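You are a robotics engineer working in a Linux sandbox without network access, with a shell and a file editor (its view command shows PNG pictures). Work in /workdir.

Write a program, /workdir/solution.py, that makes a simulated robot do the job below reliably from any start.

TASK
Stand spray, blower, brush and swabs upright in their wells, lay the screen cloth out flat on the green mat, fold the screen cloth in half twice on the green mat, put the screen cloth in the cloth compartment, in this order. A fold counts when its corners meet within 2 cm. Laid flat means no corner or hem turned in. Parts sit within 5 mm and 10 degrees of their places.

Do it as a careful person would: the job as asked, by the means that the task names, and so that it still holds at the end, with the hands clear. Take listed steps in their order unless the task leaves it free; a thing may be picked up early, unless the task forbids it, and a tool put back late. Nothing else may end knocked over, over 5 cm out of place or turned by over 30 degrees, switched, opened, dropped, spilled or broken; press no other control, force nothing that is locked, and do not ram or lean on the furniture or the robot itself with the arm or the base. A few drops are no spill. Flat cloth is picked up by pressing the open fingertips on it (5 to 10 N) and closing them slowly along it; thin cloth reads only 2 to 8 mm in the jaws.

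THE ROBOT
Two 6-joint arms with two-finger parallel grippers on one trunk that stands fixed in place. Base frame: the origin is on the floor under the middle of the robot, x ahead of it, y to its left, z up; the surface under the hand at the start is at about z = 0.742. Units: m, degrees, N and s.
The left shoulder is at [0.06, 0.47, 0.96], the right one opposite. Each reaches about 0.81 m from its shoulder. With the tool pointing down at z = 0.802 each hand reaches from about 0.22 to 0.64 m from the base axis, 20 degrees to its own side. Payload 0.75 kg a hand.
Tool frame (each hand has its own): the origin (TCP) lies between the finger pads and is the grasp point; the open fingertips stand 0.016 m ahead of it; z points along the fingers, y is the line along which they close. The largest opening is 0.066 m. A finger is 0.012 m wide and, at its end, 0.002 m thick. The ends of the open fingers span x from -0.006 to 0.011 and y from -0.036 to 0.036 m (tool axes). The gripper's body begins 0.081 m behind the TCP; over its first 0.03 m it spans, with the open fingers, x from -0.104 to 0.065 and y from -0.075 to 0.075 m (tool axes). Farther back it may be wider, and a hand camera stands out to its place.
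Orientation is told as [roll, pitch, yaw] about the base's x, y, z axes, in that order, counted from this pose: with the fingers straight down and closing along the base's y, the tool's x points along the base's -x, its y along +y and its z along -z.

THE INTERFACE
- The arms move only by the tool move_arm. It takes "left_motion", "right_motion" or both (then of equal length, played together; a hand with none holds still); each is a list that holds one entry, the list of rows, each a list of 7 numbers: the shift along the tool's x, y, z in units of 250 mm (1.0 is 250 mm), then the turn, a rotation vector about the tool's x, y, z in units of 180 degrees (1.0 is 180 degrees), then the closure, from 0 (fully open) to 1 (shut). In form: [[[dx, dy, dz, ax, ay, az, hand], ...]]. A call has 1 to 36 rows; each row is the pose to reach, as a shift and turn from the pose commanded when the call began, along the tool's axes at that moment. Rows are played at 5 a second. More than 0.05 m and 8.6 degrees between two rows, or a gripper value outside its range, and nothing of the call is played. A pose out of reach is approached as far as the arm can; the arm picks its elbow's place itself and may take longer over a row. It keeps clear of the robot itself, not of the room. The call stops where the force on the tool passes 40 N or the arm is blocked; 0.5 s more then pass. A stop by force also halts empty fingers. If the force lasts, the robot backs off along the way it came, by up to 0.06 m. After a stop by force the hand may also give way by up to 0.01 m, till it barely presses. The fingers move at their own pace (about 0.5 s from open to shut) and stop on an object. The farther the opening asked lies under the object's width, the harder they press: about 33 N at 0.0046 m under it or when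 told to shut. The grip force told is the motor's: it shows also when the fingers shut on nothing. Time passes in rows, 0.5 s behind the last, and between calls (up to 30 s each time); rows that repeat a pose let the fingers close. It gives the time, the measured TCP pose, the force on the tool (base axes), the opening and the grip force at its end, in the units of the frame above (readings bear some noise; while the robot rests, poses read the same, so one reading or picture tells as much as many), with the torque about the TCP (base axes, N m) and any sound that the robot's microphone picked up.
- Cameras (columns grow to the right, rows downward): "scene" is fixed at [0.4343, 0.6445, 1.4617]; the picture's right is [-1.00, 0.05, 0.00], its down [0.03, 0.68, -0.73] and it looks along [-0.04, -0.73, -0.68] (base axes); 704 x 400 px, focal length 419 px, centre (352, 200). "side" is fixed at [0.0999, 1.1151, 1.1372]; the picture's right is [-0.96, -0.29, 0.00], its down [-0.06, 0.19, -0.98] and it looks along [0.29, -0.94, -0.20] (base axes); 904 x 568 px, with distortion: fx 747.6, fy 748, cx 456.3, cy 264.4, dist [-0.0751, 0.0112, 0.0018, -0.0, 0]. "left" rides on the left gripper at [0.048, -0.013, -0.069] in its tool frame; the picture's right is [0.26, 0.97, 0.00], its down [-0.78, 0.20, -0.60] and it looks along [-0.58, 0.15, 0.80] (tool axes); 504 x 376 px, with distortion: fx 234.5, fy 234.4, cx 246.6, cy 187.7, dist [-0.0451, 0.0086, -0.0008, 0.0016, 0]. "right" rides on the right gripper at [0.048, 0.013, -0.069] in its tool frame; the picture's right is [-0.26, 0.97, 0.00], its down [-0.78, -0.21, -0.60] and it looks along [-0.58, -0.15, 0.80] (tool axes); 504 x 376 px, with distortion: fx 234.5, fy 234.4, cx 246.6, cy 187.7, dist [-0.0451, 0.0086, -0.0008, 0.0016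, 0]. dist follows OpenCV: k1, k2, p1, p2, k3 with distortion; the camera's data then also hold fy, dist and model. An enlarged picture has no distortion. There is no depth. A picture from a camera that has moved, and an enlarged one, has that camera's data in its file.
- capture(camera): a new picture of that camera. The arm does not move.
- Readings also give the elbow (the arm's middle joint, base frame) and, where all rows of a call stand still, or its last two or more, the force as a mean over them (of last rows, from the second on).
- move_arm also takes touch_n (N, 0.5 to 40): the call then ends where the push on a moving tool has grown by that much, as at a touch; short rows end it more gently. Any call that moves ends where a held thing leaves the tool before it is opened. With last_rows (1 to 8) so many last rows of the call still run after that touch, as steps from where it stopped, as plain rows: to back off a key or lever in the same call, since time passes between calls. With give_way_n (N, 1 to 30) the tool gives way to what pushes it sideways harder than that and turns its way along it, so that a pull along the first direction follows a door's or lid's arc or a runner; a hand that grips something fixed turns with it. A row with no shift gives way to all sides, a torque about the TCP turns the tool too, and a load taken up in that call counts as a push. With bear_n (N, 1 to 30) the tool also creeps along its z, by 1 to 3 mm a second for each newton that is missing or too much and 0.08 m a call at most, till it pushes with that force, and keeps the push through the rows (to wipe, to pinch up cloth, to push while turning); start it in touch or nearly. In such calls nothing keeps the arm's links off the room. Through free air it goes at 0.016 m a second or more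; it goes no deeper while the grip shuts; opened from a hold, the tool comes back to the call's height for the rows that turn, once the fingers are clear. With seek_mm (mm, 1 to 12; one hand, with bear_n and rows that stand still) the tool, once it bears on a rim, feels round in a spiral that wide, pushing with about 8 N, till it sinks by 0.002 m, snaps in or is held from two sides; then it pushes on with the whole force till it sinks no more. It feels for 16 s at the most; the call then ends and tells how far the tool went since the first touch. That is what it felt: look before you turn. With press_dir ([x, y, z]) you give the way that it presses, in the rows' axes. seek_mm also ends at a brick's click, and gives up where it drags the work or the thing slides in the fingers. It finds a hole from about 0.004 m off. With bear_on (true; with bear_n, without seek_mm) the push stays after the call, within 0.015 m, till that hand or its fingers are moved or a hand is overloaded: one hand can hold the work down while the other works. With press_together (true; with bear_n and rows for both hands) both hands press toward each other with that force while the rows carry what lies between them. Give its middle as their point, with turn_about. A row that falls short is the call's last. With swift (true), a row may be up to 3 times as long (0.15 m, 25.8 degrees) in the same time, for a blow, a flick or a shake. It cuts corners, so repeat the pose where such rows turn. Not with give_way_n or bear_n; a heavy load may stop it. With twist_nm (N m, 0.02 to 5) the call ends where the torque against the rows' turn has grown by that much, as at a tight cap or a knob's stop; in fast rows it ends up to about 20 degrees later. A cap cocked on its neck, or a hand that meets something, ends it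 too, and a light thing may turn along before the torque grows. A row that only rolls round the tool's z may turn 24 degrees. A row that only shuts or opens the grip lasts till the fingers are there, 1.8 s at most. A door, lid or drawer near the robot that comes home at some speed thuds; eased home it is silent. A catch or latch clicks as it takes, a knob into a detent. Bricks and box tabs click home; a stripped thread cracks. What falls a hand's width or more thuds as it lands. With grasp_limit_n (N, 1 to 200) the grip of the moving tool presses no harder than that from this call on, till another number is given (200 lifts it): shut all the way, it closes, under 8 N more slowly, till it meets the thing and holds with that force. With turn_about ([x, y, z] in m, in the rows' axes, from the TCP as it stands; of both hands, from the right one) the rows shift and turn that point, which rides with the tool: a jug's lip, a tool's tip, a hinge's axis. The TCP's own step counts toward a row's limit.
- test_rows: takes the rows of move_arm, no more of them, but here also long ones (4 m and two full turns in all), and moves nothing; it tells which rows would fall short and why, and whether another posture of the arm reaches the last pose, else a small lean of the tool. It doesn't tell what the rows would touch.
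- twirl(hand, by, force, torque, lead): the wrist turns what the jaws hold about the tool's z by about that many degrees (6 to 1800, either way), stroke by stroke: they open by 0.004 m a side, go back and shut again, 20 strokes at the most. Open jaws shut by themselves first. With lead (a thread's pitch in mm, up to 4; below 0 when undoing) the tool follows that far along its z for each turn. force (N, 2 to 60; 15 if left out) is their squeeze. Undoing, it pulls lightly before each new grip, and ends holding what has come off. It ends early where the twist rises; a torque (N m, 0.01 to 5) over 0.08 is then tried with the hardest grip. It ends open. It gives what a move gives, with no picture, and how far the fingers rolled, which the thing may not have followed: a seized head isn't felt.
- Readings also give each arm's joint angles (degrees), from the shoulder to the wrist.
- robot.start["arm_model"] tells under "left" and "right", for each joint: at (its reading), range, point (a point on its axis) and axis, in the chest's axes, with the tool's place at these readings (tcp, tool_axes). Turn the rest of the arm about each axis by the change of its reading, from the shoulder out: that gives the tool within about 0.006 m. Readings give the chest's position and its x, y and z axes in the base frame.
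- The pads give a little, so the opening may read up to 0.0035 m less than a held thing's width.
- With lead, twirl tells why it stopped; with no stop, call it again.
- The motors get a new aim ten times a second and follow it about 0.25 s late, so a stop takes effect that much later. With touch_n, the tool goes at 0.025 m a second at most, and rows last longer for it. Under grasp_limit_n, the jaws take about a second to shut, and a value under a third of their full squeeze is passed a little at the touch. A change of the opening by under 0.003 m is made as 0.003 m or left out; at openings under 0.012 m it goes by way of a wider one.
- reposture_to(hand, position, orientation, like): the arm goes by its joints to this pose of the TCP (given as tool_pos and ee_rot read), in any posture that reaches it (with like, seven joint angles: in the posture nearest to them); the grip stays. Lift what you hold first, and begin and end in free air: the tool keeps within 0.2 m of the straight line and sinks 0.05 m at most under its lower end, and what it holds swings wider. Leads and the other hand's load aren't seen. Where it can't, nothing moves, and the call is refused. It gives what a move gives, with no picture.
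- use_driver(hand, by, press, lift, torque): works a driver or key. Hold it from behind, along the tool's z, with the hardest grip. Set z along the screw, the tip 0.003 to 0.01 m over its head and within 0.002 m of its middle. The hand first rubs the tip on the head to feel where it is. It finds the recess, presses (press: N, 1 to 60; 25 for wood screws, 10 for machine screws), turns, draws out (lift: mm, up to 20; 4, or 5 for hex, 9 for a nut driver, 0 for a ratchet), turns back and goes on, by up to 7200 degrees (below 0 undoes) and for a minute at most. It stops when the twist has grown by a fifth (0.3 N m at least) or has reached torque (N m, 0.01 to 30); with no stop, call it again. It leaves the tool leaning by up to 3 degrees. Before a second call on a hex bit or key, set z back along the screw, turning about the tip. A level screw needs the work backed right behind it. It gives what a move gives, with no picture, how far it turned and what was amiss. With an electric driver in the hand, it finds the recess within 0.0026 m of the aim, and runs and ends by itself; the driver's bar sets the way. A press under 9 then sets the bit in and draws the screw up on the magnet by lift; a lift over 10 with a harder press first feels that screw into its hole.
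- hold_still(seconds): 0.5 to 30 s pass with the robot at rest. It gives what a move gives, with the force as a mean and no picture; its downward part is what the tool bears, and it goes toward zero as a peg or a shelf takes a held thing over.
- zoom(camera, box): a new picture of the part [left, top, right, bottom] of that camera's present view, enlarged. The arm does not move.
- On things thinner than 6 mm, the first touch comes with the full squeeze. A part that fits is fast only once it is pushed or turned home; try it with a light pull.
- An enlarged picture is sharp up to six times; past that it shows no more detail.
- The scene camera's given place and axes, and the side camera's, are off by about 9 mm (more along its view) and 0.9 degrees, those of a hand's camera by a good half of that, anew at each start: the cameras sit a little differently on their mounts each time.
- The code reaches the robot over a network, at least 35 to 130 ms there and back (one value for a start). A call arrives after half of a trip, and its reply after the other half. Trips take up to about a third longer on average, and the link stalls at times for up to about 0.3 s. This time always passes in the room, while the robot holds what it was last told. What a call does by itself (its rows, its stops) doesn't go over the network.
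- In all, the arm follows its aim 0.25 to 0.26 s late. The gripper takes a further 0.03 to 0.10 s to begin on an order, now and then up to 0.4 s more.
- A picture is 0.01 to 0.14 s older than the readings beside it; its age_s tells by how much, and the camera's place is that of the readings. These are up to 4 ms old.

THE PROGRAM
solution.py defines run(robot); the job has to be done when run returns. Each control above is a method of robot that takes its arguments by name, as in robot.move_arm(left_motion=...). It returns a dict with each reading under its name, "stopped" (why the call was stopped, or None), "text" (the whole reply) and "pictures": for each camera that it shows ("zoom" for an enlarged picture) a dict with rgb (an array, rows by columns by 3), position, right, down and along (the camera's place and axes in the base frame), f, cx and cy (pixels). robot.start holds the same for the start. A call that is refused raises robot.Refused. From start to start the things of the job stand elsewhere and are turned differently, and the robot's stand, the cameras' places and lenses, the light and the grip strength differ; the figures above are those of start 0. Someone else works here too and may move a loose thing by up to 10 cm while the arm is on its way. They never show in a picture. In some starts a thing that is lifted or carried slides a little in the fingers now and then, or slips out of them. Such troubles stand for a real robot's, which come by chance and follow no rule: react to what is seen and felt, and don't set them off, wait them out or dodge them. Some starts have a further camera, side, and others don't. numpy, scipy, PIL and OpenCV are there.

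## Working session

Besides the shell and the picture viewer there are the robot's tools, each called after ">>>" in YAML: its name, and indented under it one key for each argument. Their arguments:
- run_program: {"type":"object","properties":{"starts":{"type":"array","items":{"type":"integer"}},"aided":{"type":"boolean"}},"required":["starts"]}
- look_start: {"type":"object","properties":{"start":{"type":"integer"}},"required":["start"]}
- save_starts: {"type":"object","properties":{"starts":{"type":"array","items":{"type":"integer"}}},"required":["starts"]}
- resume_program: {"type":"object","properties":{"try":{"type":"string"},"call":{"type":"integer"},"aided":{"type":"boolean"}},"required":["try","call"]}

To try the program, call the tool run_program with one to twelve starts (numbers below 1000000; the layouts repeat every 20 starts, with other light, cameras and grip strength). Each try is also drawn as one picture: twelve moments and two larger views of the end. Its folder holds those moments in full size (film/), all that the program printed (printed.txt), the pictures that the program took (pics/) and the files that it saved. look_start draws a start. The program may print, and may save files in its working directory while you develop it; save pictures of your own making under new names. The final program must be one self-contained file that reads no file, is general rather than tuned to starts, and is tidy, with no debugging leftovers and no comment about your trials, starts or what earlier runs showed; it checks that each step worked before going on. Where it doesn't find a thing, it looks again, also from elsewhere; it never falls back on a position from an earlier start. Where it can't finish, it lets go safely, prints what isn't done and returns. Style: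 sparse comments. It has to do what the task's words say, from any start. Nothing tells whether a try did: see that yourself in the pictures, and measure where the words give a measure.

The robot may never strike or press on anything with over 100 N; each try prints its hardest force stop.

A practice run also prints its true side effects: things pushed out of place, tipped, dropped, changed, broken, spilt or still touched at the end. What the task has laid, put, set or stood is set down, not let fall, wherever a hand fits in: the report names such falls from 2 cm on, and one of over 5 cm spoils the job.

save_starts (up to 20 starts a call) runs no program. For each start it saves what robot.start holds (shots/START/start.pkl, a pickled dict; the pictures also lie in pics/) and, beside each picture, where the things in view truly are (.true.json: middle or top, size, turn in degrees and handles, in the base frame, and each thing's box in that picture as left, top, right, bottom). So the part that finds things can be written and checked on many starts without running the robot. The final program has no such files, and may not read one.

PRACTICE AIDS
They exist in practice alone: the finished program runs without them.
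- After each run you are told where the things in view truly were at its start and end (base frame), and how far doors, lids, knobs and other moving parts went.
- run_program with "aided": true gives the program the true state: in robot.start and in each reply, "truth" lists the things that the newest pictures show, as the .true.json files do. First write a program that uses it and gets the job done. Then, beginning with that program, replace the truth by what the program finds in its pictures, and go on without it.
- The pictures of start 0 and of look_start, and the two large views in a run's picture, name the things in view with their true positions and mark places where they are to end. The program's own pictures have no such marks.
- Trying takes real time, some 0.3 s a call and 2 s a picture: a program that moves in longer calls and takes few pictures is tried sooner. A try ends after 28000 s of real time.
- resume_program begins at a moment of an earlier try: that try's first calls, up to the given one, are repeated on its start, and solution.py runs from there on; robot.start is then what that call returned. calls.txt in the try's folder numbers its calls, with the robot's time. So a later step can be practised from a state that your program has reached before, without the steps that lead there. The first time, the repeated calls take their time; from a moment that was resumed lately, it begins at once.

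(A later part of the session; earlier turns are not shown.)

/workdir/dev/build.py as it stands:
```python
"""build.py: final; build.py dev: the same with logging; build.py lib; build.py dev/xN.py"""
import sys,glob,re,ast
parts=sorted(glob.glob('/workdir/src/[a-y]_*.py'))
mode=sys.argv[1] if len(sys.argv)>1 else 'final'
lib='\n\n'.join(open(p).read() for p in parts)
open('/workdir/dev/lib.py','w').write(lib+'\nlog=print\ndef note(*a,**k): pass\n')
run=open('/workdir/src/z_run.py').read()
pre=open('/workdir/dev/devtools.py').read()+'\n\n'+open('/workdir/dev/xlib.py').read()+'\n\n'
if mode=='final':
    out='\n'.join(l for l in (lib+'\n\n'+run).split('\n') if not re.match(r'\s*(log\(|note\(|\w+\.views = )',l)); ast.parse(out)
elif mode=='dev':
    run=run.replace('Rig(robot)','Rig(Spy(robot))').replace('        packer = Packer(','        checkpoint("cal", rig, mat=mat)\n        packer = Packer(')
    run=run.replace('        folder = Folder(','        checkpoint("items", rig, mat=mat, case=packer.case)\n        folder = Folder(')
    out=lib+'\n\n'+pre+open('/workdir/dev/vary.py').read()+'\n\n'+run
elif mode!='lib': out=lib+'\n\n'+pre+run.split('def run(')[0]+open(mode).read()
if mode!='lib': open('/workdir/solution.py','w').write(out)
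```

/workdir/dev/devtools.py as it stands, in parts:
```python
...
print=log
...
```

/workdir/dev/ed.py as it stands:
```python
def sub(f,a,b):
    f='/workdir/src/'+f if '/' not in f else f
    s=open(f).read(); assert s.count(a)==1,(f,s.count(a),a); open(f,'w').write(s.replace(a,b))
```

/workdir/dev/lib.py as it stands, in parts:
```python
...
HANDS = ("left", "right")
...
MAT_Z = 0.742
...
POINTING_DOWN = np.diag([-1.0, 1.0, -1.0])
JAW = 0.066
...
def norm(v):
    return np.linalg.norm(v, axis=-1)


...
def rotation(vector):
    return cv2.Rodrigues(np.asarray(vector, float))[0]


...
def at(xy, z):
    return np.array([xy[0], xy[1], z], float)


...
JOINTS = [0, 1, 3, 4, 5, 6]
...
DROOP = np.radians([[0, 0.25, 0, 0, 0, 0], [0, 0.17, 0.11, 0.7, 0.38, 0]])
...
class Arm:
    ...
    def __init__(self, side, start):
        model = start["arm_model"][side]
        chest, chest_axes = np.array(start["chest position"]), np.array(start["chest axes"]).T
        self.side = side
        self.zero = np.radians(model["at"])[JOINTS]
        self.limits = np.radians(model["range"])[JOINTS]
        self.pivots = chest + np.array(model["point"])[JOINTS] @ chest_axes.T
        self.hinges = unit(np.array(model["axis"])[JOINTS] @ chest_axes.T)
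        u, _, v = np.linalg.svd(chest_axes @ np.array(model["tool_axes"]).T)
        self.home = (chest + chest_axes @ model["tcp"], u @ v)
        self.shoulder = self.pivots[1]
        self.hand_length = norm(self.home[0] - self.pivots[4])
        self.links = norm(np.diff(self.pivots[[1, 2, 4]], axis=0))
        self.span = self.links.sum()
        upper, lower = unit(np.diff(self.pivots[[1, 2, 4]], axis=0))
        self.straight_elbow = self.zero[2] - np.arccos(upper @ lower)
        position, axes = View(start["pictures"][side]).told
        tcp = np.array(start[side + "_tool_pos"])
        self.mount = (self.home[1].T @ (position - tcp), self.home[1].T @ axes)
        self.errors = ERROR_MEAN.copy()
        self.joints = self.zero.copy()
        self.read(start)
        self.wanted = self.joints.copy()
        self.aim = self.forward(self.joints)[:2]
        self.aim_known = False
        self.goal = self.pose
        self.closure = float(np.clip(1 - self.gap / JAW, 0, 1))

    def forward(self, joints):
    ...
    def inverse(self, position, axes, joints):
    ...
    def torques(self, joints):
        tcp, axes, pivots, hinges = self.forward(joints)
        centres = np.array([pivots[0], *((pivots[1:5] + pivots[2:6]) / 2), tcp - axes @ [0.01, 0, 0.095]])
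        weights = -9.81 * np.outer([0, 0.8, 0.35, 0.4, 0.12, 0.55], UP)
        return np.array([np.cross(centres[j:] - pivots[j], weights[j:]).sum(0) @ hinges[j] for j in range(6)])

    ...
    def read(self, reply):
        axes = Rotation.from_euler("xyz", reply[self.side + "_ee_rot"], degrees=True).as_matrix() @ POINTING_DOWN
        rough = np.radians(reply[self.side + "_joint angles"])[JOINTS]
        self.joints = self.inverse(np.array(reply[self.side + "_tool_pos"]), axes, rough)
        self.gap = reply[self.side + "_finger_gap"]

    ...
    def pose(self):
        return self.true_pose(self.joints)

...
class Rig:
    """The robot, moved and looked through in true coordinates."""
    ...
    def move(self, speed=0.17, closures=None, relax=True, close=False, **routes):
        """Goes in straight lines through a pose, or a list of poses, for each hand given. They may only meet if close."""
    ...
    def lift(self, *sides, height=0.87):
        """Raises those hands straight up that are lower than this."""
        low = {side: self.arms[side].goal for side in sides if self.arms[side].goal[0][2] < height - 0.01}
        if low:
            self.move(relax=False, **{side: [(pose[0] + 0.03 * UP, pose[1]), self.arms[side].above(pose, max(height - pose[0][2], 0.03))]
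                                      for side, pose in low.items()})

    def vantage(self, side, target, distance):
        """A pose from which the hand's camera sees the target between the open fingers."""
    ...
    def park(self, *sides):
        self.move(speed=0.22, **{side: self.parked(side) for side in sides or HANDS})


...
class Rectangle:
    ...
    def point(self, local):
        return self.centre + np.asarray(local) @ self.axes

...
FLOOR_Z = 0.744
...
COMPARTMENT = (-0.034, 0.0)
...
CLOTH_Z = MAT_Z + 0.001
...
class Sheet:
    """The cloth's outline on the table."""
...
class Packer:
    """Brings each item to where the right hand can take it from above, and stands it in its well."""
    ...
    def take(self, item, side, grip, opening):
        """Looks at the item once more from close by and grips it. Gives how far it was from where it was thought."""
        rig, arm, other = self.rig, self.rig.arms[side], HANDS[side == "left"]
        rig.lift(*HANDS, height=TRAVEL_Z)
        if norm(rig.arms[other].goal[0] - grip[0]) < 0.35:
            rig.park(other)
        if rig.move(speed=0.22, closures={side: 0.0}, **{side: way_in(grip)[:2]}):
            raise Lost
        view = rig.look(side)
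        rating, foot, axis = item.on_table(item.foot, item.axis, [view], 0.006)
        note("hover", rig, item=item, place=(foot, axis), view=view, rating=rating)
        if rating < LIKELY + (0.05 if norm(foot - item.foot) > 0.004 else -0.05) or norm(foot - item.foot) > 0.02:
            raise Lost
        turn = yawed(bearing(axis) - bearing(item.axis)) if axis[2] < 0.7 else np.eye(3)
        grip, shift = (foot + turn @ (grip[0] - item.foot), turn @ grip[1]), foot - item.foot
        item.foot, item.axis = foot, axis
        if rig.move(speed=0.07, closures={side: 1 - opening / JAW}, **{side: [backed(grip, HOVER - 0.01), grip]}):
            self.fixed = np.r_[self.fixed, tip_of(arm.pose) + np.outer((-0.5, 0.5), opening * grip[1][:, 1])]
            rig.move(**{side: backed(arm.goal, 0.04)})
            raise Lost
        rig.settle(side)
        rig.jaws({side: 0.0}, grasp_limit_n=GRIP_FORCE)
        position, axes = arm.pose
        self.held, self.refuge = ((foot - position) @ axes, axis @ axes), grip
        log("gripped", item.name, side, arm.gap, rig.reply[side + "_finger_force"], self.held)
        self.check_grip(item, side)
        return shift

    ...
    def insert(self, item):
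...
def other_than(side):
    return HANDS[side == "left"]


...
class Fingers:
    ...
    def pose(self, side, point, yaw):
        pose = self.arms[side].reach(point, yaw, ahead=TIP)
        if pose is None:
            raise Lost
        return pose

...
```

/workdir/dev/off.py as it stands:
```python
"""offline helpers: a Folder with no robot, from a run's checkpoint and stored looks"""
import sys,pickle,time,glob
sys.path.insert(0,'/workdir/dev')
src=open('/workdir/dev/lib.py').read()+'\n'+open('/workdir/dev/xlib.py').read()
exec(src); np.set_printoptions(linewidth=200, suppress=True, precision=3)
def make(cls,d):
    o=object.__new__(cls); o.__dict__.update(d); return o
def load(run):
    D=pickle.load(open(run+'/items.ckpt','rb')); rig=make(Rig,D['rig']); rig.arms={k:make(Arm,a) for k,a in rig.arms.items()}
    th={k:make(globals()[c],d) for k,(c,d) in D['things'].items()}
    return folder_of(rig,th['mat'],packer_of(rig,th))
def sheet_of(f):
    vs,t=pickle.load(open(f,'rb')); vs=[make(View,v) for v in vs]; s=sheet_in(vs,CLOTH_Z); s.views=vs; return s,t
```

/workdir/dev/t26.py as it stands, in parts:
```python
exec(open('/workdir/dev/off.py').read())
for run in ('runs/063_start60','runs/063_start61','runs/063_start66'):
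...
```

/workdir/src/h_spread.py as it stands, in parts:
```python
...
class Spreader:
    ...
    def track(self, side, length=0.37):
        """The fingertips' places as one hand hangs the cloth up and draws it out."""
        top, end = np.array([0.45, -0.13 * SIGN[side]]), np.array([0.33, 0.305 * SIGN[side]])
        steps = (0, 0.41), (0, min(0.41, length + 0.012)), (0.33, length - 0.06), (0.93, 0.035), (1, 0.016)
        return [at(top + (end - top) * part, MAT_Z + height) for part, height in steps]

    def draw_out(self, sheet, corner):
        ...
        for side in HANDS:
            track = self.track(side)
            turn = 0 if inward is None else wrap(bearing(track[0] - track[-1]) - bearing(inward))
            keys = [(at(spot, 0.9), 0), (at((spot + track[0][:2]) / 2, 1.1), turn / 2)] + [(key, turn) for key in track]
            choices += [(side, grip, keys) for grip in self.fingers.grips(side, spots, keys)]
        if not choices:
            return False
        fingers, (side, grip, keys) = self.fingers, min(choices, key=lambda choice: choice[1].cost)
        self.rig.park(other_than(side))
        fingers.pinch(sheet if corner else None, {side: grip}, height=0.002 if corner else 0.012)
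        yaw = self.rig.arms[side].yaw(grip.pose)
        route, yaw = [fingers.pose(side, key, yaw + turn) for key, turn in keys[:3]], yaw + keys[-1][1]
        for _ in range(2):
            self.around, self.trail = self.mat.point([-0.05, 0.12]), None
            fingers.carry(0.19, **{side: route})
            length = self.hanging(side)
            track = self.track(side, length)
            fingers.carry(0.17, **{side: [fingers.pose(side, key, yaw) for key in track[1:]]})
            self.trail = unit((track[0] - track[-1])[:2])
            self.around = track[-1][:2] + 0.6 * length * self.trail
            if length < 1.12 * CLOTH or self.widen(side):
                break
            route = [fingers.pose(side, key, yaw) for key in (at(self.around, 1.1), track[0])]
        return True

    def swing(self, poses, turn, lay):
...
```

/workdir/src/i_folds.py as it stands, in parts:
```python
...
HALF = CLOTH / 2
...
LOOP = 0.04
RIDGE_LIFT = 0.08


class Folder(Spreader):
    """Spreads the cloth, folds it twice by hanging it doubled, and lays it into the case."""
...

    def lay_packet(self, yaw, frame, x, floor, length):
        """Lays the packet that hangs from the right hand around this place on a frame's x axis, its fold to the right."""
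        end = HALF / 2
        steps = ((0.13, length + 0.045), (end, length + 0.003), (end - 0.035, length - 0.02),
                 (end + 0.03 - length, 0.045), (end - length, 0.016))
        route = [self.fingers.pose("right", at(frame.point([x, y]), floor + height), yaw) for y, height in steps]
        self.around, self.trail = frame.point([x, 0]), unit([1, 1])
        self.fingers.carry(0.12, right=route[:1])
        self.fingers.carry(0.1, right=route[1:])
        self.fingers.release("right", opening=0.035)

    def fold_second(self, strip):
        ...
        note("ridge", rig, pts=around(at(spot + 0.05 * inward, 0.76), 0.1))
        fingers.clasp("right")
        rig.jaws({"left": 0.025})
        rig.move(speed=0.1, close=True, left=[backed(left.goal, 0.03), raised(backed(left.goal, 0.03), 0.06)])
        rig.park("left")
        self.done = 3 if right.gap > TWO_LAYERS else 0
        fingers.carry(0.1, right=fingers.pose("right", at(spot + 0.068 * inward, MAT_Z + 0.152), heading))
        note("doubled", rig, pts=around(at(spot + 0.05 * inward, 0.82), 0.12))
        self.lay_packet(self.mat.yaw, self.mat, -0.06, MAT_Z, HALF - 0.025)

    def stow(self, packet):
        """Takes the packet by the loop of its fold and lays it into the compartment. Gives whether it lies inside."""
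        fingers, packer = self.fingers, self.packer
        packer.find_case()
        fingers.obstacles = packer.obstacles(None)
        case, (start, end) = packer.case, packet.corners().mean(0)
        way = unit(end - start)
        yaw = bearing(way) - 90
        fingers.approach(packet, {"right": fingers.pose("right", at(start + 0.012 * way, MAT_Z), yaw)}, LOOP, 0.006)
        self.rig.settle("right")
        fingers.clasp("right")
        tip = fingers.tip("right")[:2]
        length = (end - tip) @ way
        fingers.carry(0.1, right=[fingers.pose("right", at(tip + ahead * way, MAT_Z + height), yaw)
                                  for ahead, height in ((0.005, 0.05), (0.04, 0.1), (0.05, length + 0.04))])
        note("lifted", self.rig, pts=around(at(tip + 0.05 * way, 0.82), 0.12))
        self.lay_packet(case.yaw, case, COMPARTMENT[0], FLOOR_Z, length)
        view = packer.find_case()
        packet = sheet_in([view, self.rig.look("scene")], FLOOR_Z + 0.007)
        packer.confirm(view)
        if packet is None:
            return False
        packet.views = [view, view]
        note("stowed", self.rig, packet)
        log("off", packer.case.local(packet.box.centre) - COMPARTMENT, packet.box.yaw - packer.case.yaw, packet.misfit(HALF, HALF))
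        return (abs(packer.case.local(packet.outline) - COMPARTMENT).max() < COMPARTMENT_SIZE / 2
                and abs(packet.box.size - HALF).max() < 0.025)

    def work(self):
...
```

```bash
cd /workdir; python3 - <<'E'
import sys; sys.path.insert(0,'dev')
from ed import sub
sub('src/i_folds.py','''    def lay_packet(self, yaw, frame, x, floor, length):
        """Lays the packet that hangs from the right hand around this place on a frame's x axis, its fold to the right."""
        end = HALF / 2
        steps = ((0.13, length + 0.045), (end, length + 0.003), (end - 0.035, length - 0.02),
                 (end + 0.03 - length, 0.045), (end - length, 0.016))
        route = [self.fingers.pose("right", at(frame.point([x, y]), floor + height), yaw) for y, height in steps]
''','''    def lay_packet(self, frame, x, floor, length, drag=0.0):
        """Lays the packet that hangs from the right hand around this place on a frame's x axis, its fold to the right."""
        end = HALF / 2
        steps = ((end + drag + 0.055, length + 0.045), (end + drag, length + 0.003), (end + drag - 0.035, length - 0.02),
                 (end + 0.03 - length, 0.045), (end - length, 0.016))
        route = [self.fingers.pose("right", at(frame.point([x, y]), floor + height), frame.yaw) for y, height in steps]
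''')
sub('src/i_folds.py','self.lay_packet(self.mat.yaw, self.mat, -0.06, MAT_Z, HALF - 0.025)','self.lay_packet(self.mat, -0.06, MAT_Z, HALF - 0.03, DRAG)')
sub('src/i_folds.py','self.lay_packet(case.yaw, case, COMPARTMENT[0], FLOOR_Z, length)','self.lay_packet(case, COMPARTMENT[0] + 0.003, FLOOR_Z, length)')
sub('src/i_folds.py','RIDGE_LIFT = 0.08\n','RIDGE_LIFT = 0.08\n# The halves hang apart, and come even as they are dragged over the mat.\nDRAG = 0.06\n')
E
python3 dev/build.py lib
cat > dev/mock.py <<'E'
exec(open('/workdir/dev/off.py').read())
import traceback
class Mock:
    class Refused(Exception): pass
    def __init__(s,rig,start): s.rig=rig; s.start=start; s.state={k:[*a.aim,a.closure,a.joints.copy()] for k,a in rig.arms.items()}; s.n=0; s.t=0
    def reply(s):
        r=dict(stopped=None)
        for k,(p,R,c,q) in s.state.items():
            a=s.rig.arms[k]; q=a.inverse(p,R,q); s.state[k][3]=q
            load=a.torques(q); q2=q+DROOP[0]+DROOP[1]*load; p2,R2=a.forward(q2)[:2]
            if norm(a.forward(q)[0]-p)>.004: print('   OUT OF REACH',k,p,[f.name for f in traceback.extract_stack()][-7:-3])
            j=np.zeros(7); j[JOINTS]=np.degrees(q2)
            r.update({k+'_tool_pos':p2,k+'_ee_rot':Rotation.from_matrix(R2@POINTING_DOWN).as_euler('xyz',degrees=True),k+'_joint angles':j,k+'_finger_gap':max(.003,JAW*(1-c)),k+'_finger_force':0})
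        return r
    def move_arm(s,**k):
        s.n+=1
        for side in HANDS:
            if side+'_motion' in k:
                rows=k[side+'_motion'][0]; p,R,c,q=s.state[side]; a=s.rig.arms[side]
                for row in rows:
                    p1=p+R@np.array(row[:3])*.25; R1=R@rotation(np.array(row[3:6])*np.pi); q=a.inverse(p1,R1,q)
                    if (q<a.limits[:,0]-.01).any() or (q>a.limits[:,1]+.01).any(): print('   LIMIT',side,np.degrees(q).round(),[f.name for f in traceback.extract_stack()][-7:-3]); break
                s.state[side]=[p1,R1,row[6],q]
        s.t+=len(rows)/5+.6
        return s.reply()
    def reposture_to(s,hand,position,orientation,like):
        s.state[hand]=[np.array(position),Rotation.from_euler('xyz',orientation,degrees=True).as_matrix()@POINTING_DOWN,s.state[hand][2],np.radians(like)[JOINTS]]; return s.reply()
def mocked(run):
    D=load(run); st=pickle.load(open(run+'/items.ckpt','rb'))['start']; D.rig.robot=Mock(D.rig,st); return D
Sheet.shift_in=lambda *a:np.zeros(2)
def true_corners(rig): return np.zeros((4,3))
E
cat > dev/t27.py <<'E'
exec(open('/workdir/dev/mock.py').read())
run=sys.argv[1]; D=mocked(run); fs=sorted(glob.glob(run+'/n*_look.pkl')); it=iter(fs); cur=[None]
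def see_cloth(rig,around,sides=HANDS,distance=.48,z=CLOTH_Z):
    f=next(it); s,t=sheet_of(f); cur[0]=s; rig.lift(*sides,height=.9)
    rig.move(speed=.22,closures=dict.fromkeys(sides,0.0),**{side:rig.vantage(side,at(s.centre,z),distance) for side in sides}); print(f[-12:],t.get('lies_open'),sides,round(rig.robot.t)); return s
Rig.look=lambda s,c,box=None:cur[0].views[-1]
import contextlib as C
class S(C.suppress):
    def __exit__(s,t,v,tb):
        if t is Lost and traceback.extract_tb(tb)[0].name=='work': print('  LOST',[f.name for f in traceback.extract_tb(tb)])
        return super().__exit__(t,v,tb)
C.suppress=S
Packer.find_case=lambda s:cur[0].views[0]; Packer.confirm=lambda s,v:None
try: D.work()
except StopIteration: pass
E
python3 dev/t27.py runs/063_start60 2>&1 | cut -c1-200 | grep -v '^  plan'; python3 dev/t27.py runs/063_start61 2>&1 | cut -c1-200 | grep -v '^  plan'
```

```text
n37_look.pkl 0.21 ['left', 'right'] 3
misfit 0.294 0.294 [0.197 0.045] -27.2
draw None 0 []
pinched [('left', 0.003)]
hanging 0.192 true 1.164 4470
n38_look.pkl 0.25 ['left', 'right'] 38
misfit 0.294 0.294 [0.216 0.033] -30.8
draw [ 0.266 -0.964] 0 [(array([0.365, 0.085]), np.float64(0.9)), (array([0.401, 0.15 ]), np.float64(1.87))]
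pinched [('left', 0.003)]
hanging 0.142 true 1.164 2148
n39_look.pkl 0.26 ['left', 'right'] 79
misfit 0.294 0.294 [0.196 0.041] -28.8
draw [ 0.266 -0.964] 0 [(array([0.363, 0.086]), np.float64(0.64)), (array([0.401, 0.15 ]), np.float64(1.86))]
pinched [('left', 0.003)]
hanging 0.142 true 1.164 2200
n40_look.pkl 0.45 ['left', 'right'] 119
misfit 0.294 0.294 [inf inf] 4.8
draw [ 0.266 -0.964] 0 [(array([ 0.298, -0.119]), np.float64(1.34)), (array([ 0.403, -0.033]), np.float64(1.27))]
pinched [('right', 0.003)]
hanging 0.423 true 1.165 11222
n42_look.pkl 0.59 ['left'] 150
widen right 0.4711829974288442
pinched [('left', 0.003)]
span 0.3973481312480296 [0.003, 0.003]
n44_look.pkl 0.99 ['left'] 182
pinched [('left', 0.003)]
span 0.25368538763447024 [0.003, 0.003]
n46_look.pkl 0.51 ['left', 'right'] 216
misfit 0.294 0.294 [0.157 0.006] -0.7
draw [-1. -0.] 0 [(array([0.315, 0.051]), np.float64(0.11)), (array([ 0.312, -0.25 ]), np.float64(0.26))]
pinched [('left', 0.003)]
hanging 0.427 true 1.169 46623
n49_look.pkl 0.26 ['right'] 246
widen left 0.42274858295312595
pinched [('right', 0.003)]
span 0.3965117891527635 [0.003, 0.003]
Traceback (most recent call last):
  File "<string>", line 2039, in <genexpr>
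  File "<string>", line 1889, in draw_out
  File "<string>", line 2025, in widen
  File "<string>", line 1836, in look
  File "/workdir/dev/t27.py", line 4, in see_cloth
    f=next(it); s,t=sheet_of(f); cur[0]=s; rig.lift(*sides,height=.9)
StopIteration

The above exception was the direct cause of the following exception:

Traceback (most recent call last):
  File "/workdir/dev/t27.py", line 14, in <module>
    try: D.work()
         ~~~~~~^^
  File "<string>", line 2173, in work
  File "<string>", line 2039, in step
RuntimeError: generator raised StopIteration
n40_look.pkl 0.23 ['left', 'right'] 3
misfit 0.294 0.294 [0.179 0.054] -19.4
draw None 0 [(array([0.3  , 0.141]), np.float64(0.74)), (array([0.417, 0.267]), np.float64(0.85))]
pinched [('left', 0.003)]
hanging 0.0 true 1.164 0
n41_look.pkl 0.44 ['left', 'right'] 39
misfit 0.294 0.294 [0.174 0.051] -14.5
draw [ 0.266 -0.964] 0 [(array([ 0.386, -0.047]), np.float64(0.94))]
pinched [('right', 0.003)]
hanging 0.426 true 1.168 23137
n42_look.pkl 0.44 ['left'] 70
widen right 0.5901376548867696
pinched [('left', 0.003)]
span 0.5440869726120194 [0.003, 0.003]
n43_look.pkl 0.48 ['left'] 101
n45_look.pkl 0.5 ['left', 'right'] 108
misfit 0.294 0.294 [0.171 0.037] -1.1
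pinched [('left', 0.003), ('right', 0.003)]
span 0.25965044224743167 [0.003, 0.003]
n46_look.pkl 0.51 ['left', 'right'] 143
misfit 0.294 0.294 [0.191 0.044] -1.1
draw [-1.     0.009] 0 [(array([ 0.391, -0.11 ]), np.float64(0.56)), (array([ 0.401, -0.193]), np.float64(0.62))]
pinched [('right', 0.003)]
hanging 0.29 true 1.167 4799
n47_look.pkl 0.38 ['left', 'right'] 180
misfit 0.294 0.294 [inf inf] -9.3
draw [0.266 0.964] 0 [(array([0.405, 0.06 ]), np.float64(0.43)), (array([0.425, 0.005]), np.float64(2.03)), (array([0.342, 0.036]), np.float64(2.75))]
pinched [('left', 0.003)]
hanging 0.426 true 1.168 6019
n49_look.pkl 0.62 ['right'] 210
widen left 0.6837593093427325
pinched [('right', 0.003)]
span 0.6253554867745488 [0.003, 0.003]
n50_look.pkl 0.62 ['right'] 244
pinched [('right', 0.003)]
span 0.2688319028280327 [0.003, 0.003]
n51_look.pkl 0.39 ['left', 'right'] 276
misfit 0.294 0.294 [0.155 0.046] -14.5
draw [-1.     0.009] 0 [(array([ 0.251, -0.134]), np.float64(1.26)), (array([ 0.27, -0.22]), np.float64(2.32))]
pinched [('right', 0.003)]
hanging 0.294 true 1.161 20866
n52_look.pkl 0.41 ['left', 'right'] 312
misfit 0.294 0.294 [0.164 0.041] -11.0
draw [0.266 0.964] 0 [(array([ 0.443, -0.026]), np.float64(0.77)), (array([ 0.388, -0.021]), np.float64(2.61))]
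pinched [('left', 0.003)]
hanging 0.431 true 1.173 15890
n53_look.pkl 0.38 ['right'] 342
widen left 0.5953327973464898
pinched [('right', 0.003)]
span 0.5159074513585832 [0.003, 0.003]
n55_look.pkl 0.59 ['right'] 373
pinched [('right', 0.003)]
span 0.2628125376058013 [0.003, 0.003]
n57_look.pkl 0.76 ['left', 'right'] 405
misfit 0.294 0.294 [0.064 0.028] -4.3
pinched [('left', 0.003), ('right', 0.003)]
span 0.20831314403128226 [0.003, 0.003]
n59_look.pkl 0.78 ['left', 'right'] 444
misfit 0.294 0.294 [0.066 0.015] -2.7
pinched [('left', 0.003), ('right', 0.003)]
span 0.2640752141760738 [0.003, 0.003]
n61_look.pkl 0.78 ['left', 'right'] 480
misfit 0.294 0.294 [0.087 0.018] 6.3
pinched [('left', 0.003), ('right', 0.003)]
span 0.2572542035253119 [0.003, 0.003]
n63_look.pkl 0.75 ['left', 'right'] 516
misfit 0.294 0.294 [0.087 0.016] 5.6
pinched [('left', 0.003), ('right', 0.003)]
span 0.2635205111634267 [0.003, 0.003]
n65_look.pkl 0.93 ['left', 'right'] 557
misfit 0.294 0.294 [0.03  0.016] -5.2
pinched [('left', 0.003), ('right', 0.003)]
span 0.1970470390060059 [0.003, 0.003]
n67_look.pkl 0.94 ['left', 'right'] 596
misfit 0.294 0.294 [0.02  0.023] -4.9
pinched [('left', 0.003), ('right', 0.003)]
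span 0.21780865846430097 [0.003, 0.003]
n68_look.pkl 0.44 ['left', 'right'] 632
misfit 0.294 0.294 [0.18  0.051] -16.2
draw [-1.     0.009] 0 [(array([ 0.305, -0.027]), np.float64(1.51)), (array([ 0.294, -0.314]), np.float64(1.78)), (array([ 0.296, -0.103]), np.float64(2.86))]
pinched [('left', 0.003)]
hanging 0.429 true 1.171 13247
n70_look.pkl 0.54 ['right'] 662
widen left 0.7115538829713784
pinched [('right', 0.003)]
span 0.6268012101579598 [0.003, 0.003]
n71_look.pkl 0.54 ['right'] 694
```

```bash
cd /workdir; for s in 62 63 64 65 66 67 68 69 70 71; do (python3 dev/t27.py runs/063_start$s > tmp/m$s.txt 2>&1 &) ; done; sleep 75; nproc; grep -h -B2 -E 'LOST|LIMIT|OUT OF|NEAR|Error' tmp/m[67]?.txt | cut -c1-200 | grep -v '^  plan' | head -70
```

```text
2
```

```bash
cd /workdir; sleep 45; pgrep -fc t27; wc -l tmp/m[67]?.txt; grep -h -B2 -E 'LOST|LIMIT|OUT OF|NEAR|Error' tmp/m[67]?.txt | cut -c1-200 | grep -v '^  plan' | head -70
```

```text
4
    0 tmp/m62.txt
   99 tmp/m63.txt
   63 tmp/m64.txt
   49 tmp/m65.txt
   63 tmp/m66.txt
    0 tmp/m67.txt
  145 tmp/m68.txt
   77 tmp/m69.txt
  118 tmp/m70.txt
   43 tmp/m71.txt
  657 total
n61_look.pkl 0.45 ['left'] 513
widen right 0.3115336803862283
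TOO NEAR [ 0.267  0.235  0.204  0.175  0.146  0.121  0.098  0.073  0.038  0.004 -0.029 -0.05  -0.047 -0.037 -0.029 -0.026 -0.029 -0.036 -0.039 -0.037 -0.033 -0.036 -0.046]
  LOST ['work', 'step', '<genexpr>', 'draw_out', 'carry']
```

```bash
cd /workdir; pkill -f t27; python3 - <<'E'
import sys; sys.path.insert(0,'dev')
from ed import sub
sub('src/h_spread.py','''                break
            route = [fingers.pose(side, key, yaw) for key in (at(self.around, 1.1), track[0])]
''','''                break
            self.rig.park(other_than(side))
            route = [fingers.pose(side, key, yaw) for key in (at(self.around, 1.1), track[0])]
''')
E
python3 dev/build.py dev
```

```text
(no output)
```

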